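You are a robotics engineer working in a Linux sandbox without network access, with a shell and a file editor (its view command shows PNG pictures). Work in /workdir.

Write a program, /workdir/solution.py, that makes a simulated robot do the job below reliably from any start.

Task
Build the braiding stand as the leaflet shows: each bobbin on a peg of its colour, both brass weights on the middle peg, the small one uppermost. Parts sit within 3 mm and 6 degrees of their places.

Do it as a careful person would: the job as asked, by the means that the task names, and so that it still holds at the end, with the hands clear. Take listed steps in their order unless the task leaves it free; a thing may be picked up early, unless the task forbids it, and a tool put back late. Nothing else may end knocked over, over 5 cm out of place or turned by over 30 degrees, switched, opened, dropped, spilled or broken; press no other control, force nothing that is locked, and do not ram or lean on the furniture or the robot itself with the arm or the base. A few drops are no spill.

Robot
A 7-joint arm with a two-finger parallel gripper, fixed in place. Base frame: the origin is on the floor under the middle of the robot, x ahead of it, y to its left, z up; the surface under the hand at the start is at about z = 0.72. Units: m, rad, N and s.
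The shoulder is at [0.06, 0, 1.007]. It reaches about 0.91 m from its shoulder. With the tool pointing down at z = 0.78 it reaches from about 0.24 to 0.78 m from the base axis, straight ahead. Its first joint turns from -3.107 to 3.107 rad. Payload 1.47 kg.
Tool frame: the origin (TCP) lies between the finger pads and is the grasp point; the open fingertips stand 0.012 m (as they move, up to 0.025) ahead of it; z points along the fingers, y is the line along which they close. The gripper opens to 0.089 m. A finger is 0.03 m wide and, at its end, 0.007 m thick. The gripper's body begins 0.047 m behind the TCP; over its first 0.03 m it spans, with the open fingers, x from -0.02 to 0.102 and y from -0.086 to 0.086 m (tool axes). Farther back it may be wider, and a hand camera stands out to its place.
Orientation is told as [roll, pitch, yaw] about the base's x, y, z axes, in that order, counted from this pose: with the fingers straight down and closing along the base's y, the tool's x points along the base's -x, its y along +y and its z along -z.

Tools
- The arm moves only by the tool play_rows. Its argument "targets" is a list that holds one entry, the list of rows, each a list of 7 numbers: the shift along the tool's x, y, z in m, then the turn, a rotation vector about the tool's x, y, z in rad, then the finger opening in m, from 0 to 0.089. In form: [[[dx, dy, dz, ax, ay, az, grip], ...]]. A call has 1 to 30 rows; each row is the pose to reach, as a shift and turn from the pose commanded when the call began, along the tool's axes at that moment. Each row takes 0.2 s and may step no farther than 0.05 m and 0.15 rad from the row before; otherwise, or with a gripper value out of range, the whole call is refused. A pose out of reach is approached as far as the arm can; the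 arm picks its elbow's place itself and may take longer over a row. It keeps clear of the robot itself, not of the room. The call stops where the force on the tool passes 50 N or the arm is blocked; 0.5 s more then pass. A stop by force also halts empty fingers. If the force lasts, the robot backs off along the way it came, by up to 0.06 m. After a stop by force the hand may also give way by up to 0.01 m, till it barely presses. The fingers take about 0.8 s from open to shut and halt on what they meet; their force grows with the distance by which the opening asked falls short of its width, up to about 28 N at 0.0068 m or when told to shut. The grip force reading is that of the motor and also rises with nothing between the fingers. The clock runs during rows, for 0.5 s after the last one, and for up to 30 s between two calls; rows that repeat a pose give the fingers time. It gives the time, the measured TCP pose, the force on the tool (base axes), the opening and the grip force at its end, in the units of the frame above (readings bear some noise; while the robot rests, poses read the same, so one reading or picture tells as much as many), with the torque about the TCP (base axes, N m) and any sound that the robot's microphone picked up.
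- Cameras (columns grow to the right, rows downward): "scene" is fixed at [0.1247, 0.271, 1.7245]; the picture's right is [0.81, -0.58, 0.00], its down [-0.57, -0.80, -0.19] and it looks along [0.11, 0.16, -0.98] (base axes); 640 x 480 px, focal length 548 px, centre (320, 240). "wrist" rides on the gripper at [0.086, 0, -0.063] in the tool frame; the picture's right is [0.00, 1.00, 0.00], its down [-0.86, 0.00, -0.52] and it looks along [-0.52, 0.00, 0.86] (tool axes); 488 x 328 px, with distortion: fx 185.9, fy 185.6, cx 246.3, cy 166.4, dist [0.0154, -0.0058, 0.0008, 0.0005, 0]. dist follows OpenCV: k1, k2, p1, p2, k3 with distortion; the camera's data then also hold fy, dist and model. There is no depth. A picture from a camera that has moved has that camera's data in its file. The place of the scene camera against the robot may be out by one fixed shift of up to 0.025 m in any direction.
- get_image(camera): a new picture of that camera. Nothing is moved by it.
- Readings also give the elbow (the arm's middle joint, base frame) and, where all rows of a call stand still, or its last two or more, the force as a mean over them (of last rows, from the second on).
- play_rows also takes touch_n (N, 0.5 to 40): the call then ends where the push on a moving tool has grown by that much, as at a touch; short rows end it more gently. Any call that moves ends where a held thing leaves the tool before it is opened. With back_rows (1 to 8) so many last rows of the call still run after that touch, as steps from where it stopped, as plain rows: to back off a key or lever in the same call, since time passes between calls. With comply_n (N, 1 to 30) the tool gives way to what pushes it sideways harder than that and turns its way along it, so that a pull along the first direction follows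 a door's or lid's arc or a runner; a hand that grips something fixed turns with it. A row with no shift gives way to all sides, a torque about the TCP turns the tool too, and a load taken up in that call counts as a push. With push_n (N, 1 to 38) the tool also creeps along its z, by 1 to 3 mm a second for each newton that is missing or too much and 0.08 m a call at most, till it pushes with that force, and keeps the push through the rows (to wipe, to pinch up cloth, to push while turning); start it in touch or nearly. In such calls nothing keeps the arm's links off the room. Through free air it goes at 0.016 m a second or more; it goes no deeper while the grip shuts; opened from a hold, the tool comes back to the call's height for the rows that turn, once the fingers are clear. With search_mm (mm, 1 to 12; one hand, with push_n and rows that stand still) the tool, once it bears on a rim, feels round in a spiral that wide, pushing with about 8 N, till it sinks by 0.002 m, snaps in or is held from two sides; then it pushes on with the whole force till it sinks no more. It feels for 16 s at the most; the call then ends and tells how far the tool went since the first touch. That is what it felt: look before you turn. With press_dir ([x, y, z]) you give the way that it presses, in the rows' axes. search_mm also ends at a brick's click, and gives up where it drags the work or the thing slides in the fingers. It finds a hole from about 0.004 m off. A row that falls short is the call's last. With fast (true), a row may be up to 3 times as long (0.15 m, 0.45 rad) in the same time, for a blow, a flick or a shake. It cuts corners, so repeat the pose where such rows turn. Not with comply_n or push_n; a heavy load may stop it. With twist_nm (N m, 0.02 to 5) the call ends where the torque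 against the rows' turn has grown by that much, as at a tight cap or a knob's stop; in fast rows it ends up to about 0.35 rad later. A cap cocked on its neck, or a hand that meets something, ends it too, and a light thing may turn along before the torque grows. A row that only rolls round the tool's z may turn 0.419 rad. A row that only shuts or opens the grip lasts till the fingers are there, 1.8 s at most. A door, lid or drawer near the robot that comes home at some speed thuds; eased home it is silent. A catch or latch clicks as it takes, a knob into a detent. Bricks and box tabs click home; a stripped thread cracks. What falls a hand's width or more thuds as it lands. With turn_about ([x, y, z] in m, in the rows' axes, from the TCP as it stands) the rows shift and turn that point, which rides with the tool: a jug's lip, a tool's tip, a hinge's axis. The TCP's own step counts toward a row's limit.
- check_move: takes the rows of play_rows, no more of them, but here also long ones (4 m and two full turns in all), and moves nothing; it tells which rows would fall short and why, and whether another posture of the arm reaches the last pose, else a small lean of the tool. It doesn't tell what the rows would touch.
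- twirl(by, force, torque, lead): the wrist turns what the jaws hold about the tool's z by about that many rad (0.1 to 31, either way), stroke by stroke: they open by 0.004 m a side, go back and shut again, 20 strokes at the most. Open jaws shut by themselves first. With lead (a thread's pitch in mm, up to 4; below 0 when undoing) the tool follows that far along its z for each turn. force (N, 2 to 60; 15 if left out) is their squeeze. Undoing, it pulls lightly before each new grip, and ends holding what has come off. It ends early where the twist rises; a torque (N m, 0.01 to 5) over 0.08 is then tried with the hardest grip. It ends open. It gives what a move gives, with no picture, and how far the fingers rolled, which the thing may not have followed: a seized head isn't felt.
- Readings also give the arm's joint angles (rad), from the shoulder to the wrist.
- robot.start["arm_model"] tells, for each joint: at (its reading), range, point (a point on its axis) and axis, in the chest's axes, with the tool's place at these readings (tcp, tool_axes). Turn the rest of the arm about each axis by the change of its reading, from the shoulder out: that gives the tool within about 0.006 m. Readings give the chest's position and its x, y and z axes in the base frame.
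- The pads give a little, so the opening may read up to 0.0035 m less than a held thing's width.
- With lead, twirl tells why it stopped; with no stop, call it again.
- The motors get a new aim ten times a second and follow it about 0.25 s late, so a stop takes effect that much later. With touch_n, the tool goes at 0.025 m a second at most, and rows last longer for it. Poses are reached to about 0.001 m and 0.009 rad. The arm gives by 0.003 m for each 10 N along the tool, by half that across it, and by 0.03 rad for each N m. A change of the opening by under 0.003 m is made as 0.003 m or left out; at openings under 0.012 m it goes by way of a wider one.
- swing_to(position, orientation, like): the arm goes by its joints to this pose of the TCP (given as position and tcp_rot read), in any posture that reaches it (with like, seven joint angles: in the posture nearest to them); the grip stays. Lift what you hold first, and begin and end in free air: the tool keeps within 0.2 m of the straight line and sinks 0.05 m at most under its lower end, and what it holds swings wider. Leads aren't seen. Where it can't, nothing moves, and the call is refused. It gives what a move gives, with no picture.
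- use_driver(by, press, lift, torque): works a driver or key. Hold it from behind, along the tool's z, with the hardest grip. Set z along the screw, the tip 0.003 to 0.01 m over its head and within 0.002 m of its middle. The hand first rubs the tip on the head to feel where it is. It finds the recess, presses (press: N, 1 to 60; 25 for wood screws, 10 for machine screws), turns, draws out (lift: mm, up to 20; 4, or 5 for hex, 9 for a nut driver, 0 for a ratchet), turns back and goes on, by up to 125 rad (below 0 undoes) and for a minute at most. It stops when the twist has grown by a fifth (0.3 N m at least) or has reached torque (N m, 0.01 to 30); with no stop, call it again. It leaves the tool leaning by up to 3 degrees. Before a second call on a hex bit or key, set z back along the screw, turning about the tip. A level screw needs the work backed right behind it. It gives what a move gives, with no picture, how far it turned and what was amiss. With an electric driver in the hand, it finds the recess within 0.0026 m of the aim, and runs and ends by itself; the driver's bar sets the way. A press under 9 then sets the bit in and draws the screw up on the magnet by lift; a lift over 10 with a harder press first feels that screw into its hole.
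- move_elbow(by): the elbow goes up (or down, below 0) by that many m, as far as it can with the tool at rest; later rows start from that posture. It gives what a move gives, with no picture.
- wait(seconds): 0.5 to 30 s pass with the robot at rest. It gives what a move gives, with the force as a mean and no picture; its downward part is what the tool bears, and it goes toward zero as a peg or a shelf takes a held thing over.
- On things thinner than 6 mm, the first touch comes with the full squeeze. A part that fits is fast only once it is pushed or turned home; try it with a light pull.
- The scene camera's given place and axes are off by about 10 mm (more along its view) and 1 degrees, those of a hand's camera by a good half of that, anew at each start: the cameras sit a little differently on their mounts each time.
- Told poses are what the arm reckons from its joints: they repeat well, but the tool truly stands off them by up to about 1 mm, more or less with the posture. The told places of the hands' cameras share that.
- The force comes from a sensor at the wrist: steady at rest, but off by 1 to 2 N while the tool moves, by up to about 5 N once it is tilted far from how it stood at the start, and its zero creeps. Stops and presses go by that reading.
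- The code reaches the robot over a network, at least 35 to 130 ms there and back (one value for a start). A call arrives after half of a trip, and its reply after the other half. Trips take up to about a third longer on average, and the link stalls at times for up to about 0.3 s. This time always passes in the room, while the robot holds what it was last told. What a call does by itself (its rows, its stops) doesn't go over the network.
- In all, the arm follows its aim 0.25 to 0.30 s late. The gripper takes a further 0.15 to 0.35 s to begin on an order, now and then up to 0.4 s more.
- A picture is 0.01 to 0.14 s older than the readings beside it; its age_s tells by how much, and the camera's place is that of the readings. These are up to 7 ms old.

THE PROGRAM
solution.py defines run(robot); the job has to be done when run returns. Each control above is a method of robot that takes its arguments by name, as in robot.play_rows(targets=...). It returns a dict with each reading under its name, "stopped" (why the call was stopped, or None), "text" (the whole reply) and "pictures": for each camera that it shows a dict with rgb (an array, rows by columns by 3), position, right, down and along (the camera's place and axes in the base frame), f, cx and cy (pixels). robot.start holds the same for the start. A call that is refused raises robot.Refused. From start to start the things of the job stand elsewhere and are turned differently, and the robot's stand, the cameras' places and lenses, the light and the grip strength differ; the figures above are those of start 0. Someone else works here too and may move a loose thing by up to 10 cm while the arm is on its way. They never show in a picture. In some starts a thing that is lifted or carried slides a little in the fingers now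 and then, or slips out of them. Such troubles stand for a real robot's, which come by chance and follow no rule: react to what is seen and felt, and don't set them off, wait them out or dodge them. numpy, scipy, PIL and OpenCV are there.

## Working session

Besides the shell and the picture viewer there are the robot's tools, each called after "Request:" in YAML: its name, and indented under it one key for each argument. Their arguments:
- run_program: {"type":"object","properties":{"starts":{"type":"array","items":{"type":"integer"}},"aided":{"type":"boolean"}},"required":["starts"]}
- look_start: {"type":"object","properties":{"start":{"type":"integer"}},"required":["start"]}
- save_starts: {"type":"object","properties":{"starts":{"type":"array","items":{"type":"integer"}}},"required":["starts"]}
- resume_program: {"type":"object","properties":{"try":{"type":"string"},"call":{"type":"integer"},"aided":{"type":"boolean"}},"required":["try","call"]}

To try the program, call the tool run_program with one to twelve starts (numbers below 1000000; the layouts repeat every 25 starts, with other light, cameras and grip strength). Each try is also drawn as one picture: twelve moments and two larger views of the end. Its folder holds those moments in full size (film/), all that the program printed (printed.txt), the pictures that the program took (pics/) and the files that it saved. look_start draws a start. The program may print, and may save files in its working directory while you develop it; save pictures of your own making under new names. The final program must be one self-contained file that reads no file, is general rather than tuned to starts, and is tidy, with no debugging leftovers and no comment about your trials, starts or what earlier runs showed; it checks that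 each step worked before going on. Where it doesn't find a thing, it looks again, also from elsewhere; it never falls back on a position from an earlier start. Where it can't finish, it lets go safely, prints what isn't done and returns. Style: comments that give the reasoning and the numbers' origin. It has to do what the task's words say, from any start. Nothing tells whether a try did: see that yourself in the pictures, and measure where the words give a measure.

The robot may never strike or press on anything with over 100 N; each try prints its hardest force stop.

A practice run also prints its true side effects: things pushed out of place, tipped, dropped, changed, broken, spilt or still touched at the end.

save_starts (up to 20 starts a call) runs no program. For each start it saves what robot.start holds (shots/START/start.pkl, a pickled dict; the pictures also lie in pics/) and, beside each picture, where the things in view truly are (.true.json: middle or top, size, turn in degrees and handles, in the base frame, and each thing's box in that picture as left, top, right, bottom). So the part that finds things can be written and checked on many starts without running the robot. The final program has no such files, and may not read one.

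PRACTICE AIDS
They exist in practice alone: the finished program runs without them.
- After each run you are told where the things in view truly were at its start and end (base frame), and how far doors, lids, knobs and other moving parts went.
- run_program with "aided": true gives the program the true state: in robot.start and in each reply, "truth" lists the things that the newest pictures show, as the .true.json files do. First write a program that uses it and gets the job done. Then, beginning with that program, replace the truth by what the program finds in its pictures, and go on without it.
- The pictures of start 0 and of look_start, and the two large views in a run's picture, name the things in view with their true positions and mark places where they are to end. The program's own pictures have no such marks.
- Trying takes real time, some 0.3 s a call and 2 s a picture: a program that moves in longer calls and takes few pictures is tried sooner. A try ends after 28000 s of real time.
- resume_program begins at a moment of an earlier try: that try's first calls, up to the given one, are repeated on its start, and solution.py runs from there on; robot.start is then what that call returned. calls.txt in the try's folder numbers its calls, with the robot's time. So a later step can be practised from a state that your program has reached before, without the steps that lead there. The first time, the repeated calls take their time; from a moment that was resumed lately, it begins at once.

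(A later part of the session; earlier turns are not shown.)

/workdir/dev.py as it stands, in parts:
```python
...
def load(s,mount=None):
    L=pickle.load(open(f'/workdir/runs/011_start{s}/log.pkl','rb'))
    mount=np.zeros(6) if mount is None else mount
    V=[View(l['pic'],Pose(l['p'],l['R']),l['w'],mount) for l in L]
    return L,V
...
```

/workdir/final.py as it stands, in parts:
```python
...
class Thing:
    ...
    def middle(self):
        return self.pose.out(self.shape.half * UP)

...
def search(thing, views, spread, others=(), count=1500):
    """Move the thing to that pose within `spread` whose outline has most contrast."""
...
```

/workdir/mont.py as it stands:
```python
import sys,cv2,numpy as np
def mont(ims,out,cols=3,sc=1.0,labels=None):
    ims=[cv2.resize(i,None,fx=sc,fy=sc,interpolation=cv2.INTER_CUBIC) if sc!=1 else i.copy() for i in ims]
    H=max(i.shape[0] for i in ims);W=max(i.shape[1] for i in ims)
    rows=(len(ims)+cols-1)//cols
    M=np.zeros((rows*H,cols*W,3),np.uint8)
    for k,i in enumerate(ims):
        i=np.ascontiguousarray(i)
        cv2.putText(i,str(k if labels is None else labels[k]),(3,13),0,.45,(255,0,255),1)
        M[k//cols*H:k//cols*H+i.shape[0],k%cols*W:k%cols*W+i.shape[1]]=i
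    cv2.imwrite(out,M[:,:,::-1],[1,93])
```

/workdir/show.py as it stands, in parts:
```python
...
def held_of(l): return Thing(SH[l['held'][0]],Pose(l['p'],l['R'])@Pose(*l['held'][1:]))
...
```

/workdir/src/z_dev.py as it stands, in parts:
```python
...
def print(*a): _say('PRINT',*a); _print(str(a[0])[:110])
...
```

```bash
cd /workdir && cat -n src/f_job.py | sed -n 230,445p; cat src/z_dev.py src/z_inject.py; cat build.sh ed.py mkresume.py rep.sh
```

```text
   230	            fits.append((share - doubt, part))
   231	        share, part = max(fits, key=lambda pair: pair[0])
   232	        if share < 0.35:
   233	            raise Trouble(f"the {shape.name} has shifted in the fingers")
   234	        self.held.pose = self.arm.tool.inverse() @ part.pose
   235	        return part
   236	
   237	    def measure(self):
   238	        """Fit base and held part in one picture, so that the camera's errors cancel."""
   239	        view = self.look()
   240	        part = self.measure_held(view)
   241	        if self.scene.follow_base([view], part) < 0.45:
   242	            raise Trouble("the base is not where it was")
   243	        if part.shape is TOP:
   244	            self.scene.follow_legs(view, part)
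   245	
   246	    def nearest(self, seat):
   247	        """The seat's pose that the held part reaches with the least turning."""
   248	        now = self.in_hand()
   249	        if self.held.shape is TOP:
   250	            return max(alike(seat, TOP), key=lambda pose: pose.R[:, 0] @ now.R[:, 0])
   251	        return Pose(seat.p, turn(np.cross(now.R[:, 2], seat.R[:, 2])) @ now.R)
   252	
   253	    def line_up(self, place):
   254	        """Bring the held part 5 mm over its fit; returns its pose when home."""
   255	        for _ in range(4):
   256	            if place.shape is TOP:  # over its place, it hides the stand
   257	                self.measure_held(self.look())
   258	            else:
   259	                self.measure()
   260	            seat = self.nearest(self.scene.seat(place))
   261	            hover = seat.shifted((place.lead + 0.005) * UP)
   262	            near = np.linalg.norm(hover.p - self.in_hand().p) < 0.003
   263	            self.arm.reach(hover @ self.held.pose.inverse(), still=2)
   264	            if near:
   265	                break
   266	        return seat
   267	
   268	    def put(self, place):
   269	        arm, scene = self.arm, self.scene
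   270	        tool = self.way_in([scene.seat(place)], place.shape, self.held.pose.inverse())[1]
   271	        tool = tool.shifted((place.lead + 0.025) * UP)
   272	        if place.shape is TOP:  # first look at the legs, past the top's rim
   273	            self.go(tool.shifted(0.02 * UP + 0.13 * np.sign(self.held.pose.p[1]) * tool.R[:, 1]))
   274	            self.measure()
   275	        self.go(tool)
   276	        self.unsure = place
   277	        # A chamfer catches within 1.5 mm, so tries 2 mm apart leave no gap.
   278	        for aside in [np.zeros(3)] * 2 + [0.002 * level(k * np.pi / 3) for k in range(6)]:
   279	            seat = self.line_up(place)
   280	            if self.press_home(seat.shifted(aside), place.lead):
   281	                break
   282	            # It stands on the rim, which tells how far it has slid in the fingers.
   283	            slid = self.in_hand().p[2] - seat.p[2] - place.lead
   284	            if 0.0015 < abs(slid) < 0.015:
   285	                self.held.pose = arm.tool.inverse() @ self.in_hand().shifted(-slid * UP)
   286	            arm.shift((seat.p[2] + place.lead + 0.005 - self.in_hand().p[2]) * UP, step=0.005, still=1)
   287	        else:
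   288	            raise Trouble(f"the {place.shape.name} doesn't go into its fit")
   289	        self.release()
   290	        view = self.look()
   291	        if place.shape is not TOP:  # pressing may have nudged the base
   292	            scene.follow_base([view], Thing(place.shape, seat))
   293	            seat = scene.seat(place)
   294	        if not scene.sits(place.shape, [view], seat):
   295	            raise Trouble(f"the {place.shape.name} doesn't sit in its place")
   296	        place.filled, self.unsure = True, None
   297	
   298	    def press_home(self, seat, lead):
   299	        """Lower the part into its fit.  A chamfer pushes it towards the middle: follow that push."""
   300	        arm = self.arm
   301	        error = (seat.p - self.in_hand().p) * [1, 1, 0]
   302	        if np.linalg.norm(error) > 0.0007:  # a row lands up to 1 mm off
   303	            arm.shift(error, still=2)
   304	        rest, was_in = arm.force, False
   305	        for _ in range(7):
   306	            # 7 N is well over the sensor's error, and too little to drag the base far.
   307	            arm.shift((seat.p[2] - 0.001 - self.in_hand().p[2]) * UP, step=0.002, touch=7)
   308	            self.check_hold()
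   309	            # A part that is well into its fit and still binds slides home once it is let go.
   310	            left = self.in_hand().p[2] - seat.p[2]
   311	            if left < 0.0015 or was_in:
   312	                return True
   313	            was_in = left < lead - 0.009
   314	            arm.shift(-0.002 * UP, still=3)
   315	            push = arm.force - rest
   316	            aside = np.hypot(*push[:2])
   317	            if aside > max(0.4, 0.15 * push[2]):
   318	                arm.shift(0.0006 * push * [1, 1, 0] / aside + 0.002 * UP, still=1)
   319	            elif push[2] > 1.2:
   320	                break
   321	        return was_in
   322	
   323	    def release(self):
   324	        self.held = None
   325	        self.arm.set_grip(max(self.arm.grip, self.arm.width + LET_GO))
   326	        with suppress(OutOfReach):
   327	            self.arm.shift(0.05 * UP, step=0.012, still=1)
   328	
   329	    def set_down(self, tool):
   330	        """Lower the held part till it touches, about at that tool pose, and let go."""
   331	        self.go(tool.shifted(0.035 * UP))
   332	        self.arm.shift(-0.05 * UP, step=0.003, touch=4)
   333	        self.release()
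   334	
   335	    # ---- recovering
   336	
   337	    def roll_clear(self, part):
   338	        """Roll a toppled part away from what it rests against, under the shut fingertips."""
   339	        arm, shape, (_, across, axis) = self.arm, part.shape, part.pose.R.T
   340	        tight = self.scene.crowding([part.pose.shifted(k * across) for k in (-0.015, 0.015)], part_balls(shape), part)
   341	        away = across if tight[1] < tight[0] else -across
   342	        arm.shift(0.025 * UP)
   343	        arm.set_grip(0)
   344	        edge = [-np.sign(arm.tool.R[2, 0]) * PAD, 0, tip_ahead(0)]  # the fingertips' lowest
   345	        along = np.clip((arm.tool.out(edge) - part.middle()) @ axis, -0.35 * shape.height, 0.35 * shape.height)
   346	        crest = part.middle() + along * axis + shape.radius * UP
   347	        # The part rolls half as far as the tips move, and has to stay under them.
   348	        for rolled in (0, 0.007, 0.014):
   349	            arm.reach(arm.tool.shifted(crest + (rolled - 0.002) * away + 0.008 * UP - arm.tool.out(edge)))
   350	            arm.shift(-0.014 * UP, step=0.002, touch=3)
   351	            arm.shift(-0.002 * UP)
   352	            arm.shift(0.014 * away, step=0.003)
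   353	            arm.shift(0.012 * UP, step=0.004)
   354	        arm.shift(0.025 * UP)
   355	
   356	    def set_out(self, part):
   357	        """Make a toppled part fit to be taken to its place; returns it as it is left."""
   358	        righting, carrying = (self.best_grip(part, ways(part.shape))[0] for ways in (righting_grips, carrying_grips))
   359	        if righting > carrying + 0.3:  # it is hemmed in
   360	            part = self.move(part, upright=False)
   361	        if part.shape is BOBBIN:  # held from the side, it has no room among the others; a leg has
   362	            part = self.move(part, upright=True)
   363	        return part
   364	
   365	    def move(self, part, upright):
   366	        """Bring a toppled part to a free spot of the table, on its end or still lying."""
   367	        scene, shape = self.scene, part.shape
   368	        others = [thing for thing in scene.things() if thing is not part]
   369	        spots = [Pose(point) for point in scene.vacated + [at_height(part.middle(), TABLE)]
   370	                 if min(other.distance(point + 0.01 * UP) for other in others) > 0.035]
   371	        if not spots:
   372	            raise Trouble(f"there is no room to set the {shape.name} down")
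   373	        poses = [pose if upright else pose @ lying(shape) for spot in spots for pose in alike(spot, shape)]
   374	        if upright:
   375	            self.pick(part, righting_grips(shape), spots)
   376	            later = 0.0
   377	        else:
   378	            self.pick(part, carrying_grips(shape))
   379	            later = [self.best_grip(Thing(shape, pose), righting_grips(shape))[0] for pose in poses]
   380	        tools = [pose @ self.held.pose.inverse() for pose in poses]
   381	        best = np.argmin(self.costs(tools, self.balls()) + later)
   382	        self.set_down(tools[best])
   383	        scene.loose.append(replace(part, pose=poses[best]))
   384	        return scene.loose[-1]
   385	
   386	    def put_back(self):
   387	        """Empty the hand: a part that is still held goes back where it came from."""
   388	        arm = self.arm
   389	        if not self.held or arm.width < 0.005:
   390	            return self.release()
   391	        arm.rise_to(arm.tool.p[2] + 0.03)
   392	        tool = self.source.pose @ self.held.pose.inverse()
   393	        if self.held.shape is not LEG or self.source.lies():
   394	            return self.set_down(tool)
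   395	        self.go(tool.shifted(0.04 * UP))
   396	        arm.reach(tool.shifted((TENON + 0.005) * UP), still=2)
   397	        self.press_home(self.source.pose, TENON)
   398	        return self.release()
   399	
   400	    # ---- the whole
   401	
   402	    def build(self):
   403	        scene, setbacks, known = self.scene, 0, False
   404	        while scene.free() and setbacks < PATIENCE:
   405	            try:
   406	                if not known:
   407	                    if setbacks:
   408	                        self.put_back()
   409	                    self.survey()
   410	                    known = True
   411	                    continue
   412	                part = self.next_part()
   413	                if part.lies():
   414	                    part = self.set_out(part)
   415	                place = self.place_for(part)
   416	                self.pick(part, (righting_grips if part.lies() else grips)(part.shape), [scene.seat(place)])
   417	                self.put(place)
   418	                setbacks, self.snags = 0, []
   419	            except (Trouble, self.robot.Refused) as trouble:
   420	                print(f"Looking again: {trouble}")
   421	                self.snags.append(self.arm.tool)
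   422	                setbacks, known = setbacks + 1, False
   423	
   424	    def withdraw(self):
   425	        """Leave the hand empty and clear of the stand, and say what is left to do."""
   426	        if self.scene.free():
   427	            with suppress(Trouble, self.robot.Refused):
   428	                self.put_back()
   429	        with suppress(Trouble, self.robot.Refused):
   430	            self.arm.rise_to(HIGH)
   431	        left = Counter(place.shape.name for place in self.scene.free())
   432	        if left:
   433	            print("Not fitted: " + ", ".join(f"{count} x {name}" for name, count in left.items()))
   434	        else:
   435	            print("The stand is built.")
   436	
   437	
   438	def run(robot):
   439	    job = Job(robot)
   440	    job.build()
   441	    job.withdraw()


# ---- dev logging tail
import pickle as _pk, traceback as _tb, sys as _sys
_LOG=[]; _TXT=[]; _S={}
def _say(*a): _TXT.append('%6.1f '%_S.get('t',0)+' '.join(str(x) for x in a))
def _mm(v): return np.round(np.asarray(v)*1e3,1).tolist()
class _Proxy:
    def __init__(s,r): s._r=r; s.start=r.start; s.Refused=r.Refused; s.n=0
    def __getattr__(s,n):
        f=getattr(s._r,n)
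        def g(**k):
            d=f(**k); s.n+=1; _S['t']=d.get('time',_S.get('t',0))
            who='<'.join(x.name for x in reversed(_tb.extract_stack()[-6:-1]) if not x.name.startswith('_') and x.name not in('play','g','go','run','build','<listcomp>'))
            if n=='get_image':
                j=_S['job']; _S['truth']=d.get('truth')
                _LOG.append(dict(tag=who,pic=d['pictures']['wrist'],p=j.arm.tool.p,R=j.arm.tool.R,w=j.arm.width,truth=d.get('truth'),mount=j.mount.copy(),call=s.n,
                  held=j.held and (j.held.shape.name,j.held.pose.p,j.held.pose.R),base=j.scene.base and (j.scene.base.pose.p,j.scene.base.pose.R),filled=[p.filled for p in j.scene.places],loose=[(t.shape.name,t.pose.p,t.pose.R) for t in j.scene.loose]))
                _say('#%d PIC %d'%(s.n,len(_LOG)-1),who)
                if j.held and d.get('truth'):
                    nm={'large weight':'large','small weight':'small','leg':' leg'}.get(j.held.shape.name,j.held.shape.name); c=j.in_hand().out(UP*j.held.shape.height/2)
                    ts=[t for t in d['truth'] if nm in t['name']]
                    if ts: t=min(ts,key=lambda t:np.linalg.norm(t['centre']-c)); _say('     true held - believed',_mm(t['centre']-c),'tilt',t['tilt'],t['name'])
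            elif 'position' in d:
                _say('#%d'%s.n,n if n!='play_rows' else len(k['targets'][0]),who,_mm(d['position']),'F',np.round(d.get('mean force',d['wrist_force']),1).tolist(),'w',round(d['gripper_width']*1e3,1),('q '+str(np.round(d['joint angles'],1).tolist())) if 'travel' in who or n!='play_rows' else 'q6 %.2f'%d['joint angles'][5],*[str(v)[:80] for kk,v in d.items() if kk.startswith('out of')],('STOP '+d['stopped'][:70]) if d['stopped'] else '',[v for kk,v in d.items() if 'sound' in kk] or '')
            return d
        return g
_fit=fit
def fit(thing,views,*a,**k):
    p=thing.pose; r=_fit(thing,views,*a,**k); who=_sys._getframe(1).f_code.co_name
    if len(views)==1 or thing.shape.name=="base": _say('     fit',thing.shape.name,who,round(r,2),'moved',_mm(thing.pose.p-p.p),'turn',_mm(turn_between(p.R,thing.pose.R)))
    return r
_ts=Scene.take_stock
def _take(s,*a,**k):
    r=_ts(s,*a,**k); _say('STOCK',[(t.shape.name[:3]+'L'*int(t.lies()),*np.round(t.middle(),3).tolist()[:2+int(t.lies())]) for t in s.loose]); return r
Scene.take_stock=_take
_pick=Job.pick
def _pk2(s,part,*a): _say('==== PICK',part.shape.name,_mm(part.pose.p),'r',round(s.arm.radius(part.pose.p),2)); return _pick(s,part,*a)
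Job.pick=_pk2
_ph=Job.press_home
def _ph2(s,seat,*a):
    _say('  == PRESS seat',_mm(seat.p),'tilt',round(np.pi-s.arm.tool.lean(),2),'twist',round(wrap(heading_of(s.arm.tool.R)-s.arm.azimuth(s.arm.tool.p)),2)); n=s.robot.n
    r=_ph(s,seat,*a); _say('  == HOME',r,s.held.shape.name,'calls',s.robot.n-n,'off',_mm(s.in_hand().p-seat.p)); return r
Job.press_home=_ph2
_mh=Job.measure_held
def _mh2(s,*a):
    h=s.held.pose; r=_mh(s,*a); d=h.inverse()@s.held.pose; _say('     held change',_mm(d.out(s.held.pivot)-s.held.pivot),_mm(Rotation.from_matrix(d.R).as_rotvec())); return r
Job.measure_held=_mh2
import time as _time
_T0=_time.time()
_init=Job.__init__
def _init2(s,r): _init(s,r); _S['job']=s
Job.__init__=_init2
_print=print
def print(*a): _say('PRINT',*a); _print(str(a[0])[:110])
_run=run
def run(robot):
    try: _run(_Proxy(robot))
    except Exception: _say(_tb.format_exc()); _print(_tb.format_exc()[-600:])
    finally:
        _say('REAL',round(_time.time()-_T0),'CPU',round(_time.process_time()))
        open('dev.txt','w').write('\n'.join(_TXT)+'\n'); _pk.dump(_LOG,open('log.pkl','wb'))

# ---- dev fault injection
PATIENCE=5
_rng=np.random.default_rng(); _done=set(); _drop=[None]
_play=Arm.play
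def _play2(s,poses,touch=None):
    if _drop[0] and len(poses)>8:
        k=int(len(poses)*_drop[0]); _drop[0]=None
        _play(s,poses[:k]); s.set_grip(s.width+.02); _play(s,[s.aim]*3); s.set_grip(0); raise Trouble('INJECTED drop')
    return _play(s,poses,touch)
Arm.play=_play2
_put=Job.put
def _put2(s,place):
    n=sum(p.filled for p in s.scene.places)
    if n in INJECT and n not in _done: _done.add(n); _drop[0]=_rng.uniform(*INJECT[n])
    _put(s,place)
    if n==DRAG:
        a=s.arm; b=s.scene.base.pose.p; az=a.azimuth(b); R=tool_axes(az+1.0,.2); a.grip=.045
        s.go(Pose(at_height(b,.84),R)); a.reach(Pose(at_height(b,.778),R)); a.set_grip(0)
        a.play(a.line(a.aim,Pose(a.aim.p-.035*level(az),turn(.15*UP)@a.aim.R),.004)); a.set_grip(.045); a.rise_to(.88)
Job.put=_put2
INJECT={4:(.7,.9),11:(.2,.7),14:(.3,.9)}; DRAG=7
PATIENCE=7
INJECT={0:(.3,.9),6:(.1,.9),10:(.05,.9),12:(.05,.9)}; DRAG=-1
cd /workdir/src; cat a_head.py b_shapes.py c_view.py c2_find.py d_arm.py e_scene.py f_job.py > ../final.py
if [ "$1" = final ]; then cp ../final.py ../solution.py; else cat ../final.py z_dev.py > ../solution.py; fi
cd ..; python -c "import solution"
if [ "$1" = inject ]; then cat src/z_inject.py >> solution.py; fi
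def sub(f,a,b,n=1):
    s=open('/workdir/src/'+f).read(); assert s.count(a)==n,(f,a,s.count(a)); open('/workdir/src/'+f,'w').write(s.replace(a,b))
def between(f,a,b,new):
    s=open('/workdir/src/'+f).read(); i=s.index(a); j=s.index(b,i); open('/workdir/src/'+f,'w').write(s[:i]+new+s[j:])
# usage: mkresume.py run pic  -> appends a tail that restores the job's state at that picture
import sys,pickle,glob
run,pic=sys.argv[1],int(sys.argv[2])
L=pickle.load(open(f'runs/{run}/log.pkl','rb')); print('call',L[pic]['call'],L[pic]['tag'])
open('solution.py','a').write(f'''
PATIENCE=4
_i3=Job.__init__
def _init3(s,r):
    _i3(s,r); L=_pk.load(open('/workdir/runs/{run}/log.pkl','rb')); l=L[{pic}]
    s.mount[:]=l['mount']; sc=s.scene; sc.base=Thing(BASE,Pose(*l['base']))
    first=[x for x in L[:14] if 'survey' in x['tag'] and 'find_base' not in x['tag']]
    sc.first_views=[View(x['pic'],Pose(x['p'],x['R']),x['w'],s.mount) for x in first]
    b0=Pose(*L[13]['base'])
    for p,f in zip(sc.places,l['filled']):
        p.filled=f
        if p.shape is BOBBIN: p.colour=colour_at((v,b0.out(circle(.7*DISC_RADIUS,BASE.height,12,p.at)[0])) for v in sc.first_views)
    sc.vacated=[at_height(p,TABLE) for n,p,R in L[13]['loose'] if n not in('leg','top') and not any(apart(p,q)<.02 for _,q,_ in l['loose'])]
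Job.__init__=_init3
''')
# usage: rep.sh 013
for d in /workdir/runs/$1_*; do echo "$(basename $d): $(grep REAL $d/dev.txt) homes: $(grep 'HOME' $d/dev.txt | awk '{printf "%s%s%s ", substr($5,1,1), ($4=="True"?"":"!"), ($6=="calls"?$7:$8)}')"; grep -E "PRINT|Error" $d/dev.txt | cut -c1-150; done
```

```bash
cd /workdir && sh rep.sh 024 | cut -c1-200 | head -70; grep -n "shifted in the fingers" -B22 runs/024_start69/dev.txt | cut -c1-170 | head -70
```

```text
024_start65:  571.1 REAL 872 CPU 49 homes: l4 s1 b2 b1 b4 b5 b2 b4 b1 b4 l2 l1 l2 l4 t2 
  78.1 PRINT Looking again: stopped in row 14: the held thing left the tool
 571.1 PRINT The stand is built.
024_start67:  528.3 REAL 817 CPU 30 homes: l2 s1 b1 b1 b1 b1 b5 b1 b7 b1 l1 l2 l5 
 438.4 PRINT Looking again: the leg has left the pads
 445.1 PRINT Looking again: stopped in row 4: the arm was blocked
 452.2 PRINT Looking again: the leg has left the pads
 459.6 PRINT Looking again: the leg has left the pads
 466.8 PRINT Looking again: the leg has left the pads
 473.9 PRINT Looking again: the leg has left the pads
 481.1 PRINT Looking again: the leg has left the pads
 488.0 PRINT Looking again: the leg has left the pads
 496.2 PRINT Looking again: the leg has left the pads
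 504.6 PRINT Looking again: the leg has left the pads
 511.5 PRINT Looking again: the leg has left the pads
 519.7 PRINT Looking again: the leg has left the pads
 528.3 PRINT Not fitted: 1 x leg, 1 x top
024_start68: 1083.1 REAL 1293 CPU 162 homes: l4 s2 b1 b1 b4 b1 b3 b1 b2 b1 l1 
 379.9 PRINT Looking again: stopped in row 9: the held thing left the tool
 449.2 PRINT Looking again: a pose is out of reach
 512.1 PRINT Looking again: a pose is out of reach
 575.8 PRINT Looking again: a pose is out of reach
 639.6 PRINT Looking again: a pose is out of reach
 703.6 PRINT Looking again: a pose is out of reach
 765.8 PRINT Looking again: a pose is out of reach
 827.8 PRINT Looking again: a pose is out of reach
 890.1 PRINT Looking again: a pose is out of reach
 952.9 PRINT Looking again: a pose is out of reach
1016.7 PRINT Looking again: a pose is out of reach
1080.3 PRINT Looking again: a pose is out of reach
1083.1 PRINT Not fitted: 3 x leg, 1 x top
024_start69:  638.1 REAL 957 CPU 77 homes: l4 s2 b1 b1 b1 b1 b1 b1 b1 b1 l1 l!3 l!11 l2 l3 l1 t3 
 206.1 PRINT Looking again: the bobbin has shifted in the fingers
 207.2 PRINT Looking again: stopped in row 2: the held thing left the tool
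 313.1 PRINT Looking again: the bobbin has shifted in the fingers
 638.1 PRINT The stand is built.
024_start70:  545.7 REAL 878 CPU 31 homes: l!21 l1 s2 b4 b4 b1 b1 b7 b8 b4 b4 l2 l4 l1 l1 t2 
 545.7 PRINT The stand is built.
024_start71:  657.2 REAL 953 CPU 87 homes: l4 s!16 s1 b2 b1 b4 b1 b1 b1 b2 b1 l1 l1 l1 l2 t1 
 100.8 PRINT Looking again: the small weight is not where it was
 175.9 PRINT Looking again: the small weight is not where it was
 657.2 PRINT The stand is built.
024_start72:  453.4 REAL 724 CPU 31 homes: l2 s1 b4 b1 b1 b2 b4 b7 b1 b4 l2 l1 l1 l1 t1 
 453.4 PRINT The stand is built.
024_start74: 1215.0 REAL 1858 CPU 122 homes: l10 s2 b!21 b!21 b!22 b!22 b!15 b!22 b!12 b!21 b!22 b!21 b!22 b!22 b!22 b!22 b!22 b!22 b2 b1 b1 b1 b2 b4 b1 b4 l1 l2 l2 l2 t2 
 370.8 PRINT Looking again: the bobbin doesn't go into its fit
 711.9 PRINT Looking again: the bobbin doesn't go into its fit
 814.6 PRINT Looking again: the bobbin is not where it was
1215.0 PRINT The stand is built.
024_start75:  461.0 REAL 685 CPU 29 homes: l3 s1 b4 b1 b1 b1 b1 b2 b1 b1 l1 l1 l2 l2 t2 
 461.0 PRINT The stand is built.
024_start76:  543.3 REAL 818 CPU 50 homes: l1 s4 b2 b1 b4 b4 b1 b1 b1 b6 l2 l5 l1 l2 t2 
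 152.2 PRINT Looking again: the bobbin is not where it was
 543.3 PRINT The stand is built.
024_start79:  638.5 REAL 949 CPU 101 homes: l2 s5 b2 b1 b1 b4 b2 b1 b2 b1 l1 l4 l1 l1 t2 
 158.7 PRINT Looking again: stopped in row 4: the held thing left the tool
 311.7 PRINT Looking again: stopped in row 8: the held thing left the tool
 638.5 PRINT The stand is built.
024_start80:  466.3 REAL 713 CPU 30 homes: l4 s2 b2 b2 b4 b2 b1 b4 b4 b1 l1 l2 l2 l1 t2 
 466.3 PRINT The stand is built.
198- 186.4   == HOME True bobbin calls 1 off [-0.3, -0.2, 1.2]
199- 187.5 #103 1 set_grip<release<put [401.6, 4.3, 773.9] F [-0.0, 0.1, 0.2] w 44.1 q6 0.21  
200- 189.3 #104 6 shift<release<put [401.2, 4.2, 823.9] F [-0.1, 0.3, -0.1] w 44.1 q6 0.41  
201- 189.3 #105 PIC 34 look<put
202- 189.3      fit base follow_base 0.82 moved [0.1, -0.0, 0.0] turn [-0.0, -0.0, -0.8]
203- 189.3      fit bobbin sits 0.73 moved [-0.8, -0.6, 0.0] turn [0.0, 0.0, -0.0]
204- 189.3 ==== PICK bobbin [460.4, -267.9, 720.0] r 0.48
205- 195.4 #106 27 travel<pick [461.9, -270.2, 804.4] F [0.3, -0.1, 0.3] w 52.5 q [-0.1, 0.3, -0.5, 2.3, -0.2, 0.4, 1.0]  
206- 195.4 #107 PIC 35 look<follow<pick
207- 195.4      fit bobbin locate 0.54 moved [0.4, -0.2, 0.0] turn [-0.0, -0.0, -0.0]
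208- 196.2 #108 1 reach<pick [460.5, -269.0, 798.8] F [0.1, 0.0, 0.0] w 51.9 q6 0.40  
209- 198.8 #109 5 shift<pick [460.1, -269.1, 748.9] F [-0.1, -0.1, 0.0] w 51.9 q6 0.26  
210- 198.8 #110 PIC 36 look<follow<pick
211- 198.8      fit bobbin locate 0.58 moved [0.0, 0.1, 0.0] turn [-0.0, -0.0, 0.0]
212- 200.8 #111 1 set_grip<pick [460.7, -268.3, 749.1] F [-0.2, -0.1, 0.1] w 32.4 q6 0.26  
213- 202.1 #112 4 shift<pick [460.0, -268.9, 794.1] F [-0.2, 0.1, -0.9] w 32.4 q6 0.38  
214- 206.1 #113 17 travel<put [519.8, 51.9, 827.4] F [0.2, -2.1, 13.3] w 31.2 q [0.3, 0.1, -0.1, 2.5, -0.3, 0.4, 0.7]  
215- 206.1 #114 PIC 37 look<measure<line_up<put
216- 206.1      true held - believed [0.4, -2.1, -33.5] tilt 10 green braiding bobbin
217- 206.1      fit bobbin measure_held 0.13 moved [1.1, -1.0, -0.3] turn [-0.0, -0.0, 0.0]
218- 206.1      fit bobbin measure_held 0.32 moved [-0.3, 0.1, 0.2] turn [0.0, -0.0, 0.0]
219- 206.1      fit bobbin measure_held 0.29 moved [0.1, 0.4, 1.4] turn [16.3, 40.0, 0.3]
220: 206.1 PRINT Looking again: the bobbin has shifted in the fingers
--
278- 292.3      fit base follow_base 0.73 moved [0.1, 0.3, -0.0] turn [0.0, -0.0, -1.1]
279- 292.3      fit bobbin sits 0.69 moved [-0.6, -0.4, 0.0] turn [-0.0, 0.0, -0.0]
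280- 292.3 ==== PICK bobbin [484.7, -207.6, 720.0] r 0.47
281- 294.4 #152 7 shift<rise_to<unwind [514.8, 56.4, 1019.4] F [0.2, 0.0, 0.0] w 51.6 q6 1.16  
282- 295.9 #153 4 reach<unwind<pick [507.3, 55.2, 1110.9] F [0.2, 0.2, 0.0] w 51.6 q6 1.42  
283- 298.0 #154 swing_to unwind<pick [506.5, 54.7, 1109.8] F [0.2, 0.2, 0.1] w 51.6 q [0.1, -0.5, 0.0, 2.3, 0.0, 0.8, -0.0]  
284- 303.3 #155 24 travel<pick [487.9, -207.7, 804.8] F [0.2, -0.2, -0.2] w 51.6 q [-0.0, 0.2, -0.4, 2.4, 0.6, 0.4, -1.1]  
285- 303.3 #156 PIC 52 look<follow<pick
286- 303.3      fit bobbin locate 0.73 moved [-0.6, 0.6, 0.0] turn [-0.0, 0.0, -0.0]
287- 304.2 #157 1 reach<pick [486.6, -206.8, 799.7] F [0.6, 0.1, 0.0] w 51.6 q6 0.41  
288- 306.8 #158 6 shift<pick [486.5, -206.9, 748.8] F [0.2, 0.2, 0.0] w 51.6 q6 0.31  
289- 306.8 #159 PIC 53 look<follow<pick
290- 306.8      fit bobbin locate 0.59 moved [0.3, -0.3, 0.0] turn [-0.0, -0.0, -0.0]
291- 307.6 #160 1 reach<pick [486.0, -208.6, 748.9] F [0.1, 0.1, 0.0] w 51.6 q6 0.33  
292- 308.8 #161 1 set_grip<pick [485.7, -208.8, 748.8] F [0.3, 0.2, 0.1] w 33.6 q6 0.33  
293- 310.1 #162 4 shift<pick [484.5, -209.1, 793.3] F [0.4, 0.3, -0.3] w 33.9 q6 0.41  
294- 313.1 #163 12 travel<put [561.0, 4.9, 818.3] F [0.1, 0.2, -0.8] w 33.3 q [0.7, 0.3, -0.7, 2.3, 0.1, 0.4, 0.6]  
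295- 313.1 #164 PIC 54 look<measure<line_up<put
296- 313.1      true held - believed [0.4, -2.2, -25.4] tilt 4 blue braiding bobbin
297- 313.1      fit bobbin measure_held 0.28 moved [-1.1, 0.4, -0.7] turn [0.0, 0.0, -0.0]
298- 313.1      fit bobbin measure_held 0.24 moved [0.1, -0.3, 1.1] turn [0.0, 0.0, 0.0]
299- 313.1      fit bobbin measure_held 0.3 moved [-1.3, 0.3, -0.8] turn [-11.1, -14.5, 0.0]
300: 313.1 PRINT Looking again: the bobbin has shifted in the fingers
```

```bash
cd /workdir && cat show.py dev.py t40.py; grep -n "left the pads" -B30 runs/024_start67/dev.txt | cut -c1-190 | head -50
```

```text
from dev import *
SH={s.name:s for s in (LARGE,SMALL,BOBBIN,LEG,TOP)}
def loadrun(r):
    import glob
    d=glob.glob(f'/workdir/runs/{r}*')[0]; L=pickle.load(open(d+'/log.pkl','rb')); m=L[-1]['mount']
    return L,[View(l['pic'],Pose(l['p'],l['R']),l['w'],m) for l in L]
def scene_of(l):
    sc=Scene(); sc.base=Thing(BASE,Pose(*l['base']))
    for p,f in zip(sc.places,l['filled']): p.filled=f
    sc.loose=[Thing(SH[n],Pose(p,R)) for n,p,R in l['loose']]
    return sc
def held_of(l): return Thing(SH[l['held'][0]],Pose(l['p'],l['R'])@Pose(*l['held'][1:]))
if __name__=='__main__':
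    L,V=loadrun(sys.argv[1]); idx=[int(a) for a in sys.argv[3:]]; sc=float(sys.argv[2])
    mont([L[i]['pic']['rgb'] for i in idx],'v/a.jpg',3 if sc<1.3 else 2,sc,idx)
import pickle,time,sys
from mont import mont
exec(''.join(open(f'/workdir/src/{n}.py').read() for n in ('a_head','b_shapes','c_view','c2_find','d_arm','e_scene','f_job')))
STARTS=(1,2,4,13,18,31,44,45)
def load(s,mount=None):
    L=pickle.load(open(f'/workdir/runs/011_start{s}/log.pkl','rb'))
    mount=np.zeros(6) if mount is None else mount
    V=[View(l['pic'],Pose(l['p'],l['R']),l['w'],mount) for l in L]
    return L,V
def tru(l,name): return [t for t in l['truth'] if name in t['name']]
def draw(v,things,others=(),sc=3,crop=None,edges=None):
    im=v.rgb*(.6+.4*v.clear[...,None]); im=cv2.resize(np.clip(im,0,255).astype(np.uint8),None,fx=sc,fy=sc,interpolation=cv2.INTER_CUBIC)
    allp=[]
    for t in things:
        p,tg=v.outline(t,others)
        if not len(p): continue
        uv=v.project(t.pose.out(p)); allp.append(uv)
        for q in uv: cv2.circle(im,tuple(((q+.5)*sc-.5).round().astype(int)),1,(255,0,255),-1)
        if edges:
            e,n,f=v.edges(t.pose.out(p),tg@t.pose.R.T,edges)
            for q in e[f]: cv2.circle(im,tuple(((q+.5)*sc-.5).round().astype(int)),1,(0,255,255),-1)
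    if crop and allp:
        a=np.vstack(allp); c=(a.min(0)+a.max(0))/2*sc; h=crop*sc//2
        im=cv2.getRectSubPix(im,(2*h,2*h),tuple(map(float,c.round()+.5)))
    return im
from show import *
L,V=loadrun('024_start74')
idx=[i for i,l in enumerate(L) if l['held'] and l['held'][0]=='bobbin']
ii=[idx[0],idx[1],[i for i in idx if i>idx[0]+22][0],[i for i in idx if L[i]['call']>500][0]]
ims=[]
for i in ii:
    l=L[i]; ims.append(draw(V[i],[held_of(l)],sc=4,crop=110))
print(ii)
mont(ims,'v/a.jpg',4,.8,ii)
481- 411.4      fit leg measure_held 0.8 moved [0.5, 1.0, 1.5] turn [2.4, -0.2, -0.0]
482- 411.4      fit leg measure_held 0.79 moved [0.5, 1.2, 1.4] turn [3.2, -0.1, -0.0]
483- 411.4      held change [0.1, -0.5, 0.5] [0.9, -7.4, 0.0]
484- 411.4      fit base follow_base 0.89 moved [0.4, 0.5, -0.0] turn [0.0, -0.0, 0.4]
485- 412.8 #239 3 reach<line_up<put [376.5, 463.6, 912.5] F [1.2, 0.4, -0.6] w 18.7 q6 0.51  
486- 412.8   == PRESS seat [377.0, 464.0, 726.0] tilt 0.39 twist 0.49
487- 414.1 #240 3 shift<press_home<put [378.4, 463.4, 913.2] F [1.1, 0.4, -0.6] w 18.7 q6 0.52  
488- 416.2 #241 13 shift<press_home<put [378.1, 464.7, 906.1] F [1.0, 0.3, -0.8] w 18.7 q6 0.50 STOP stopped in row 8: the force on the tool changed by as much as was aske 
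489- 417.6 #242 4 shift<press_home<put [377.9, 463.7, 904.8] F [0.1, 1.2, 0.2] w 18.7 q6 0.49  
490- 418.7 #243 2 shift<press_home<put [377.5, 463.7, 905.6] F [0.5, 0.9, -1.3] w 18.7 q6 0.49  
491- 421.1 #244 9 shift<press_home<put [377.9, 464.5, 890.5] F [0.4, 0.0, 2.1] w 18.7 q6 0.45  
492- 421.1   == HOME True leg calls 5 off [0.6, 1.1, 1.0]
493- 422.3 #245 1 set_grip<release<put [377.4, 464.5, 889.6] F [0.9, 0.3, 0.7] w 30.4 q6 0.45  
494- 424.2 #246 6 shift<release<put [377.6, 464.3, 939.2] F [1.2, 0.3, -0.6] w 30.4 q6 0.58  
495- 424.2 #247 PIC 74 look<put
496- 424.2      fit base follow_base 0.88 moved [0.0, -0.1, -0.0] turn [0.0, 0.0, 0.4]
497- 424.2      fit leg sits 0.81 moved [0.2, -0.2, 0.0] turn [0.0, 0.0, 0.0]
498- 424.2 ==== PICK leg [243.5, 684.3, 728.0] r 0.71
499- 427.9 #248 14 travel<pick [243.2, 683.7, 948.0] F [1.2, 0.5, -0.4] w 36.4 q [1.0, 0.6, 0.4, 1.5, -0.4, 0.8, 0.3]  
500- 427.9 #249 PIC 75 look<follow<pick
501- 427.9      fit leg locate 0.94 moved [0.1, 0.3, 0.0] turn [0.0, 0.0, 0.0]
502- 428.9 #250 1 reach<pick [244.0, 682.6, 943.2] F [1.1, 0.4, -0.4] w 36.4 q6 0.74  
503- 431.5 #251 6 shift<pick [243.8, 682.9, 893.1] F [1.1, 0.4, -0.2] w 36.4 q6 0.64  
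504- 431.5 #252 PIC 76 look<follow<pick
505- 431.5      fit leg locate 0.93 moved [-0.0, 0.2, 0.0] turn [0.0, -0.0, 0.0]
506- 433.1 #253 1 set_grip<pick [244.0, 682.9, 893.3] F [1.2, 0.3, -0.3] w 18.7 q6 0.64  
507- 434.5 #254 4 shift<pick [243.7, 682.8, 938.4] F [1.0, 0.3, -0.9] w 11.7 q6 0.73  
508- 438.4 #255 16 travel<put [299.8, 431.1, 934.6] F [1.3, 0.4, -0.8] w 11.7 q [0.6, -0.1, 0.5, 2.4, 0.3, 0.5, -0.5]  
509- 438.4 #256 PIC 77 look<measure<line_up<put
510- 438.4      true held - believed [0.5, 0.4, -41.5] tilt 0 braiding stand leg
511: 438.4 PRINT Looking again: the leg has left the pads
512- 439.5 #257 2 shift<rise_to<put_back [300.7, 430.2, 964.1] F [1.0, 0.4, -0.9] w 11.7 q6 0.57  
513- 443.1 #258 15 travel<put_back [242.0, 687.3, 947.3] F [1.7, 3.2, 13.2] w 12.0 q [1.0, 0.6, 0.4, 1.5, -0.4, 0.7, 0.3]  
514- 445.1 #259 4 reach<put_back [247.9, 687.6, 938.0] F [4.5, 7.3, 32.1] w 12.0 q6 0.69 STOP stopped in row 4: the arm was blocked; the commanded pose is now the m 
515- 445.1 PRINT Looking again: stopped in row 4: the arm was blocked
516- 446.1 #260 2 shift<rise_to<put_back [246.7, 688.1, 967.9] F [1.2, 0.5, -0.9] w 11.7 q6 0.76  
517- 447.9 #261 6 travel<put_back [243.9, 684.4, 936.2] F [1.4, 1.0, 3.2] w 11.7 q [1.0, 0.6, 0.4, 1.5, -0.4, 0.7, 0.3]  
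518- 449.2 #262 3 reach<put_back [245.7, 687.7, 934.6] F [3.4, 5.2, 18.9] w 11.7 q6 0.68  
519- 449.2   == PRESS seat [243.3, 682.5, 728.0] tilt 0.43 twist -0.09
520- 450.4 #263 3 shift<press_home<put_back [241.9, 679.0, 937.3] F [3.8, 6.5, 22.0] w 11.7 q6 0.65  
521- 452.2 #264 23 shift<press_home<put_back [243.0, 681.2, 937.0] F [1.2, -0.1, 0.6] w 11.7 q6 0.65 STOP stopped in row 6: the force on the tool changed by as much as was aske 
522: 452.2 PRINT Looking again: the leg has left the pads
523- 453.3 #265 2 shift<rise_to<put_back [241.7, 679.9, 966.6] F [1.2, 0.5, -0.9] w 11.7 q6 0.71  
524- 455.4 #266 6 travel<put_back [243.4, 684.0, 934.3] F [1.4, 1.2, 1.2] w 11.7 q [1.0, 0.6, 0.4, 1.5, -0.4, 0.7, 0.3]  
525- 456.6 #267 3 reach<put_back [245.4, 687.3, 932.8] F [3.2, 5.0, 16.2] w 11.7 q6 0.69  
526- 456.6   == PRESS seat [243.3, 682.5, 728.0] tilt 0.42 twist -0.08
527- 457.8 #268 3 shift<press_home<put_back [243.0, 680.5, 935.4] F [3.7, 6.5, 18.6] w 11.7 q6 0.66  
528- 459.6 #269 22 shift<press_home<put_back [243.1, 681.7, 935.0] F [1.6, 0.5, 0.9] w 11.7 q6 0.66 STOP stopped in row 6: the force on the tool changed by as much as was aske 
529: 459.6 PRINT Looking again: the leg has left the pads
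530- 460.6 #270 2 shift<rise_to<put_back [242.5, 681.1, 964.2] F [1.1, 0.2, -1.1] w 11.7 q6 0.72  
```

```bash
cd /workdir && cp -r src src_v4 && cat t36.py; grep -h "left the tool" runs/02[0-4]*/dev.txt runs/01[6-9]*/dev.txt | grep -v PRINT | sed 's/.*\] w \([0-9.]*\).*/\1/' | tr '\n' ' '; echo; grep -h "true held" runs/01[4-9]*/dev.txt runs/02*/dev.txt | python3 -c "
import sys,re
for l in sys.stdin:
    m=re.search(r'\[(.*), (.*), (.*)\] tilt (\d+) (.*)',l); x,y,z,t=map(float,m.groups()[:4])
    if abs(z)>3 or t>2: print(m.group(5).split()[-1],x,y,z,int(t),end=' | ')
"; du -sh runs; df -h /workdir | tail -1
```

```text
import glob,re,collections
tot=collections.Counter()
for d in sorted(glob.glob('runs/01[3-9]_*')):
    try: T=open(d+'/dev.txt').read().split('\n')
    except: continue
    cur=None; ev=[]; picks=collections.Counter(); t0=0
    for l in T:
        m=re.search(r'==== PICK (\w+)',l)
        if m: cur=m.group(1); picks[cur]+=1
        if 'set_grip<pick' in l: t0=float(l.split()[0])
        if 'left the tool' in l and 'PRINT' in l: ev.append('OUT-%s(%.1f)'%(cur,float(l.split()[0])-t0)); tot['out',cur]+=1
        m=re.search(r'held change \[(.*?)\]',l)
        if m:
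            v=[float(x) for x in m.group(1).split(',')]
            if abs(v[2])>3: ev.append('sl-%s(%.0f)'%(cur,v[2])); tot['slide',cur]+=1
    if ev:
        for k in picks: tot['picks',k]+=picks[k]
        print(d[5:],picks['leg'],' '.join(ev))
print(sorted(tot.items()))
0.0 0.0 18.2 0.0 0.0 0.0 0.0 0.0 0.0 10.0 0.0 0.0 0.0 0.0 0.0 0.0 0.0 0.0 0.0 16.1 9.0 0.0 
leg 3.3 1.7 -23.4 1 | leg 1.4 -1.2 -16.1 0 | leg 0.9 0.1 -8.6 1 | top -1.4 1.1 2.0 3 | top -0.5 1.8 1.7 3 | bobbin -0.9 0.2 0.0 3 | bobbin -0.2 0.2 -4.4 1 | counterweight 1.4 1.3 -4.5 1 | counterweight 2.2 0.2 1.0 6 | bobbin -10.1 13.0 -12.1 2 | bobbin 1.7 0.1 -0.5 3 | bobbin -1.0 -0.4 -6.8 1 | leg -0.8 0.1 -4.7 0 | top -0.5 0.1 -6.3 1 | bobbin 0.7 -1.3 -3.1 1 | leg 0.2 1.5 -16.6 1 | leg 0.7 0.2 -16.0 0 | leg 0.7 -0.1 -18.6 1 | bobbin 1.4 1.1 -4.8 0 | bobbin -0.9 0.1 -0.6 180 | bobbin -0.9 0.6 -0.1 180 | top -0.6 -0.9 -7.8 1 | leg 1.4 -0.5 1.4 180 | leg 0.3 0.7 -0.7 180 | leg -0.5 0.4 4.0 179 | leg 1.5 -0.2 -0.3 180 | counterweight 1.9 -2.9 7.0 0 | leg -0.3 0.5 5.6 1 | bobbin 0.3 2.1 -0.1 179 | bobbin -0.5 1.7 -0.8 180 | top 0.1 -1.0 -0.6 179 | top 0.7 0.9 -2.0 179 | top 0.6 1.3 -0.6 179 | leg 0.7 -0.3 3.6 180 | leg 0.4 0.3 0.9 180 | leg -0.1 -1.2 3.0 179 | leg 0.1 1.3 1.2 180 | top -1.2 0.6 -5.6 0 | leg 1.1 -1.3 0.7 179 | leg 0.2 -0.3 1.9 180 | leg 0.7 -1.7 -0.3 180 | leg -0.8 -1.5 -8.5 0 | leg 0.4 0.3 3.1 1 | counterweight 0.3 -1.0 -0.7 180 | counterweight 0.8 -0.4 0.1 180 | leg -0.1 0.7 3.9 1 | counterweight 1.8 2.6 -0.3 180 | counterweight 1.2 2.2 -0.8 180 | bobbin -0.4 1.6 -0.1 180 | bobbin -0.8 1.5 -0.3 180 | top 0.3 1.7 -3.1 0 | leg -1.0 -0.2 1.8 180 | leg -1.8 0.6 1.2 180 | leg 1.6 -0.3 15.8 0 | leg 1.4 0.3 15.9 0 | counterweight -1.4 0.0 0.1 180 | counterweight -0.6 0.9 -0.3 180 | bobbin -2.3 -0.1 -6.2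 1 | top -2.0 -0.4 -3.8 0 | leg 0.5 0.4 -41.5 0 | bobbin 0.9 -1.1 -5.3 0 | bobbin 0.4 -2.1 -33.5 10 | bobbin 0.6 -1.4 -0.6 180 | bobbin 0.4 -0.2 -0.7 180 | bobbin 0.4 -2.2 -25.4 4 | leg -3.7 -1.0 0.4 4 | counterweight 2.6 -2.2 3.4 0 | counterweight -1.8 -0.2 -6.7 10 | bobbin 1.4 -2.3 2.1 13 | bobbin 1.0 -2.9 2.2 13 | bobbin 1.8 -2.1 2.4 13 | bobbin 1.2 -2.1 1.8 13 | bobbin 1.3 -2.0 1.5 13 | bobbin 1.4 -1.6 2.0 13 | bobbin 1.9 -1.6 2.3 13 | bobbin 1.6 -2.2 1.9 12 | bobbin 1.2 -2.7 2.3 13 | bobbin 1.0 -2.4 1.3 13 | bobbin 2.0 -2.3 2.2 12 | bobbin 2.1 -2.3 2.2 13 | bobbin -2.5 1.4 2.7 10 | bobbin -1.7 1.1 2.7 10 | bobbin -2.2 0.1 2.5 10 | bobbin -1.7 0.7 2.7 10 | bobbin -2.0 0.8 3.0 10 | bobbin -2.1 1.0 2.1 10 | bobbin -1.9 1.2 3.3 10 | bobbin -2.3 0.7 3.1 10 | bobbin -2.5 1.0 3.0 10 | bobbin -2.0 0.7 2.4 10 | bobbin -1.9 0.8 2.6 10 | bobbin -1.8 0.3 2.9 10 | bobbin -2.7 0.2 2.4 10 | 5.5G	runs
/dev/vda        252G  7.2G   75G   9% /
```

```bash
cd /workdir && grep -l "believed \[1.6, -0.3, 15.8\]" runs/*/dev.txt; f=$(grep -l "believed \[1.6, -0.3, 15.8\]" runs/*/dev.txt); grep -B22 -A24 "believed \[1.6, -0.3, 15.8\]" $f | cut -c1-150; grep -l "believed \[-1.8, -0.2, -6.7\]" runs/*/dev.txt
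```

```text
runs/023_start3/dev.txt
 798.2 #415 PIC 125 look<survey
 798.2      fit base follow_base 0.89 moved [-0.1, 0.3, 0.0] turn [-0.0, -0.0, -1.9]
 798.2 STOCK [('top', 0.283, 0.334), ('leg', 0.562, 0.321)]
 816.6 #416 20 travel<view_from [234.5, 266.6, 1031.1] F [-0.4, 0.1, -0.6] w 88.7 q [0.5, -1.1, 0.4, 2.8, 0.6, 0.9, -0.5]  
 816.6 #417 PIC 126 look<view_from<survey
 819.9 #418 13 travel<view_from [374.0, 60.6, 1030.2] F [-0.2, 0.4, -0.1] w 88.7 q [-0.1, -1.1, 0.2, 2.8, 0.3, 0.8, -0.3]  
 819.9 #419 PIC 127 look<view_from<survey
 823.1 #420 13 travel<view_from [321.8, -182.3, 1030.2] F [0.0, 0.8, -0.3] w 88.7 q [-0.7, -1.0, 0.1, 2.8, 0.1, 0.8, -0.1]  
 823.1 #421 PIC 128 look<view_from<survey
 823.1 STOCK [('top', 0.284, 0.334), ('leg', 0.562, 0.321), ('leg', 0.569, 0.111)]
 823.1 ==== PICK leg [568.5, 111.2, 728.0] r 0.52
 843.3 #422 22 travel<pick [568.3, 111.4, 947.0] F [-0.3, 0.2, -0.6] w 37.2 q [0.0, -0.0, 0.2, 2.2, 0.4, 0.6, -0.8]  
 843.3 #423 PIC 129 look<follow<pick
 843.3      fit leg locate 0.71 moved [2.0, 0.6, 0.0] turn [0.0, 0.0, 0.0]
 844.1 #424 1 reach<pick [565.8, 109.4, 941.7] F [0.0, 0.5, 0.3] w 37.2 q6 0.58  
 846.7 #425 5 shift<pick [565.8, 109.1, 892.9] F [-0.2, 0.4, 0.1] w 37.2 q6 0.45  
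 846.7 #426 PIC 130 look<follow<pick
 846.7      fit leg locate 0.68 moved [0.4, 0.3, 0.0] turn [0.0, -0.0, -0.0]
 848.1 #427 1 set_grip<pick [565.9, 108.9, 893.1] F [-0.1, 0.2, 0.1] w 18.7 q6 0.45  
 849.5 #428 4 shift<pick [565.7, 108.9, 938.8] F [0.2, 0.3, -1.0] w 18.7 q6 0.58  
 852.5 #429 12 travel<put [569.4, 57.3, 933.1] F [-0.4, 0.4, -0.3] w 18.7 q [-0.1, -0.0, 0.2, 2.3, -0.1, 0.4, 0.1]  
 852.5 #430 PIC 131 look<measure<line_up<put
 852.5      true held - believed [1.6, -0.3, 15.8] tilt 0 braiding stand leg
 852.5      fit leg measure_held 0.74 moved [-0.6, 0.1, 0.6] turn [1.5, 7.7, -0.0]
 852.5      fit leg measure_held 0.74 moved [-2.9, -0.1, 4.8] turn [-0.4, 29.6, -0.0]
 852.5      fit leg measure_held 0.83 moved [-1.0, 0.2, 3.0] turn [5.2, 11.2, -0.3]
 852.5      held change [0.6, -0.2, 0.5] [1.8, 7.6, 0.0]
 852.5      fit base follow_base 0.94 moved [-0.2, -0.1, 0.0] turn [-0.0, -0.0, 2.5]
 853.9 #431 3 reach<line_up<put [567.6, 57.0, 913.4] F [-0.1, 0.5, -0.7] w 18.7 q6 0.37  
 853.9 #432 PIC 132 look<measure<line_up<put
 853.9      true held - believed [1.4, 0.3, 15.9] tilt 0 braiding stand leg
 853.9      fit leg measure_held 0.76 moved [-0.3, 0.3, 0.6] turn [3.0, 4.4, -0.0]
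 853.9      fit leg measure_held 0.8 moved [-3.3, 0.2, 2.4] turn [3.4, 38.9, -0.1]
 853.9      fit leg measure_held 0.84 moved [0.6, 0.4, 2.4] turn [4.7, 2.1, -0.2]
 853.9      held change [0.4, -0.2, 0.6] [3.2, 4.3, 0.0]
 853.9      fit base follow_base 0.92 moved [0.1, -0.1, 0.0] turn [0.0, -0.0, -0.7]
 855.2 #433 3 reach<line_up<put [567.4, 57.1, 912.3] F [-0.3, 0.4, -0.5] w 18.7 q6 0.37  
 855.2   == PRESS seat [569.0, 56.7, 726.0] tilt 0.41 twist -0.07
 856.4 #434 3 shift<press_home [568.8, 56.5, 913.5] F [-0.4, 0.2, -0.7] w 18.7 q6 0.37  
 860.0 #435 13 shift<press_home [569.0, 56.2, 892.9] F [-0.2, 0.7, 0.9] w 18.7 q6 0.30 STOP stopped in row 13: the force on the tool changed by as muc
 861.4 #436 4 shift<press_home [569.4, 56.4, 892.9] F [-0.9, 0.6, 3.2] w 18.7 q6 0.31  
 862.4 #437 2 shift<press_home [567.9, 57.4, 892.5] F [-0.2, 0.4, -0.4] w 18.7 q6 0.30  
 863.3 #438 2 shift<press_home [568.8, 57.3, 892.4] F [-1.2, 0.1, 3.3] w 18.7 q6 0.30  
 863.3   == HOME True leg calls 5 off [0.9, 0.6, 2.7]
 865.0 #439 1 set_grip<release<put [568.5, 57.3, 892.0] F [-0.3, 0.4, -0.5] w 30.5 q6 0.30  
 866.7 #440 6 shift<release<put [567.9, 57.3, 939.2] F [-0.3, 0.8, -0.5] w 30.5 q6 0.45  
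 866.7 #441 PIC 133 look<put
runs/024_start71/dev.txt
```

```bash
cd /workdir
cat > t41.py <<'E'
# collect held-part pictures with truth into one pickle
from show import *
import glob
out=[]
for d in sorted(glob.glob('runs/01[4-9]_*')+glob.glob('runs/02[0-4]_*')):
    try: L=pickle.load(open(d+'/log.pkl','rb'))
    except Exception: continue
    for i,l in enumerate(L):
        if l['held'] and 'measure' in l['tag']+'measure'*('line_up' in l['tag']) and l['truth']:
            h=held_of(l); nm={'large weight':'large','small weight':'small','leg':' leg'}.get(h.shape.name,h.shape.name)
            ts=[t for t in l['truth'] if nm in t['name']]
            if not ts: continue
            t=min(ts,key=lambda t:np.linalg.norm(t['centre']-h.middle()))
            if np.linalg.norm(t['centre']-h.middle())>.06: continue
            first=not L[i-1]['held']
            odd=np.linalg.norm(t['centre']-h.middle())>.0035 or 2<t['tilt']<178
            if first or odd: out.append(dict(run=d[5:],i=i,l={k:l[k] for k in ('pic','p','R','w','mount','held','base','filled')},t=t,first=first,odd=odd))
print(len(out),sum(o['odd'] for o in out)); print(out[0]['t'])
pickle.dump(out,open('held.pkl','wb'))
E
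time python t41.py
```

```text
843 74
{'name': 'large counterweight', 'centre': [0.436, 0.415, 0.805], 'size': [0.04, 0.04, 0.013], 'yaw': 105.0, 'tilt': 0, 'foot_top_z': [0.798, 0.811]}
real	0m4.531s
user	0m0.866s
sys	0m2.057s
```

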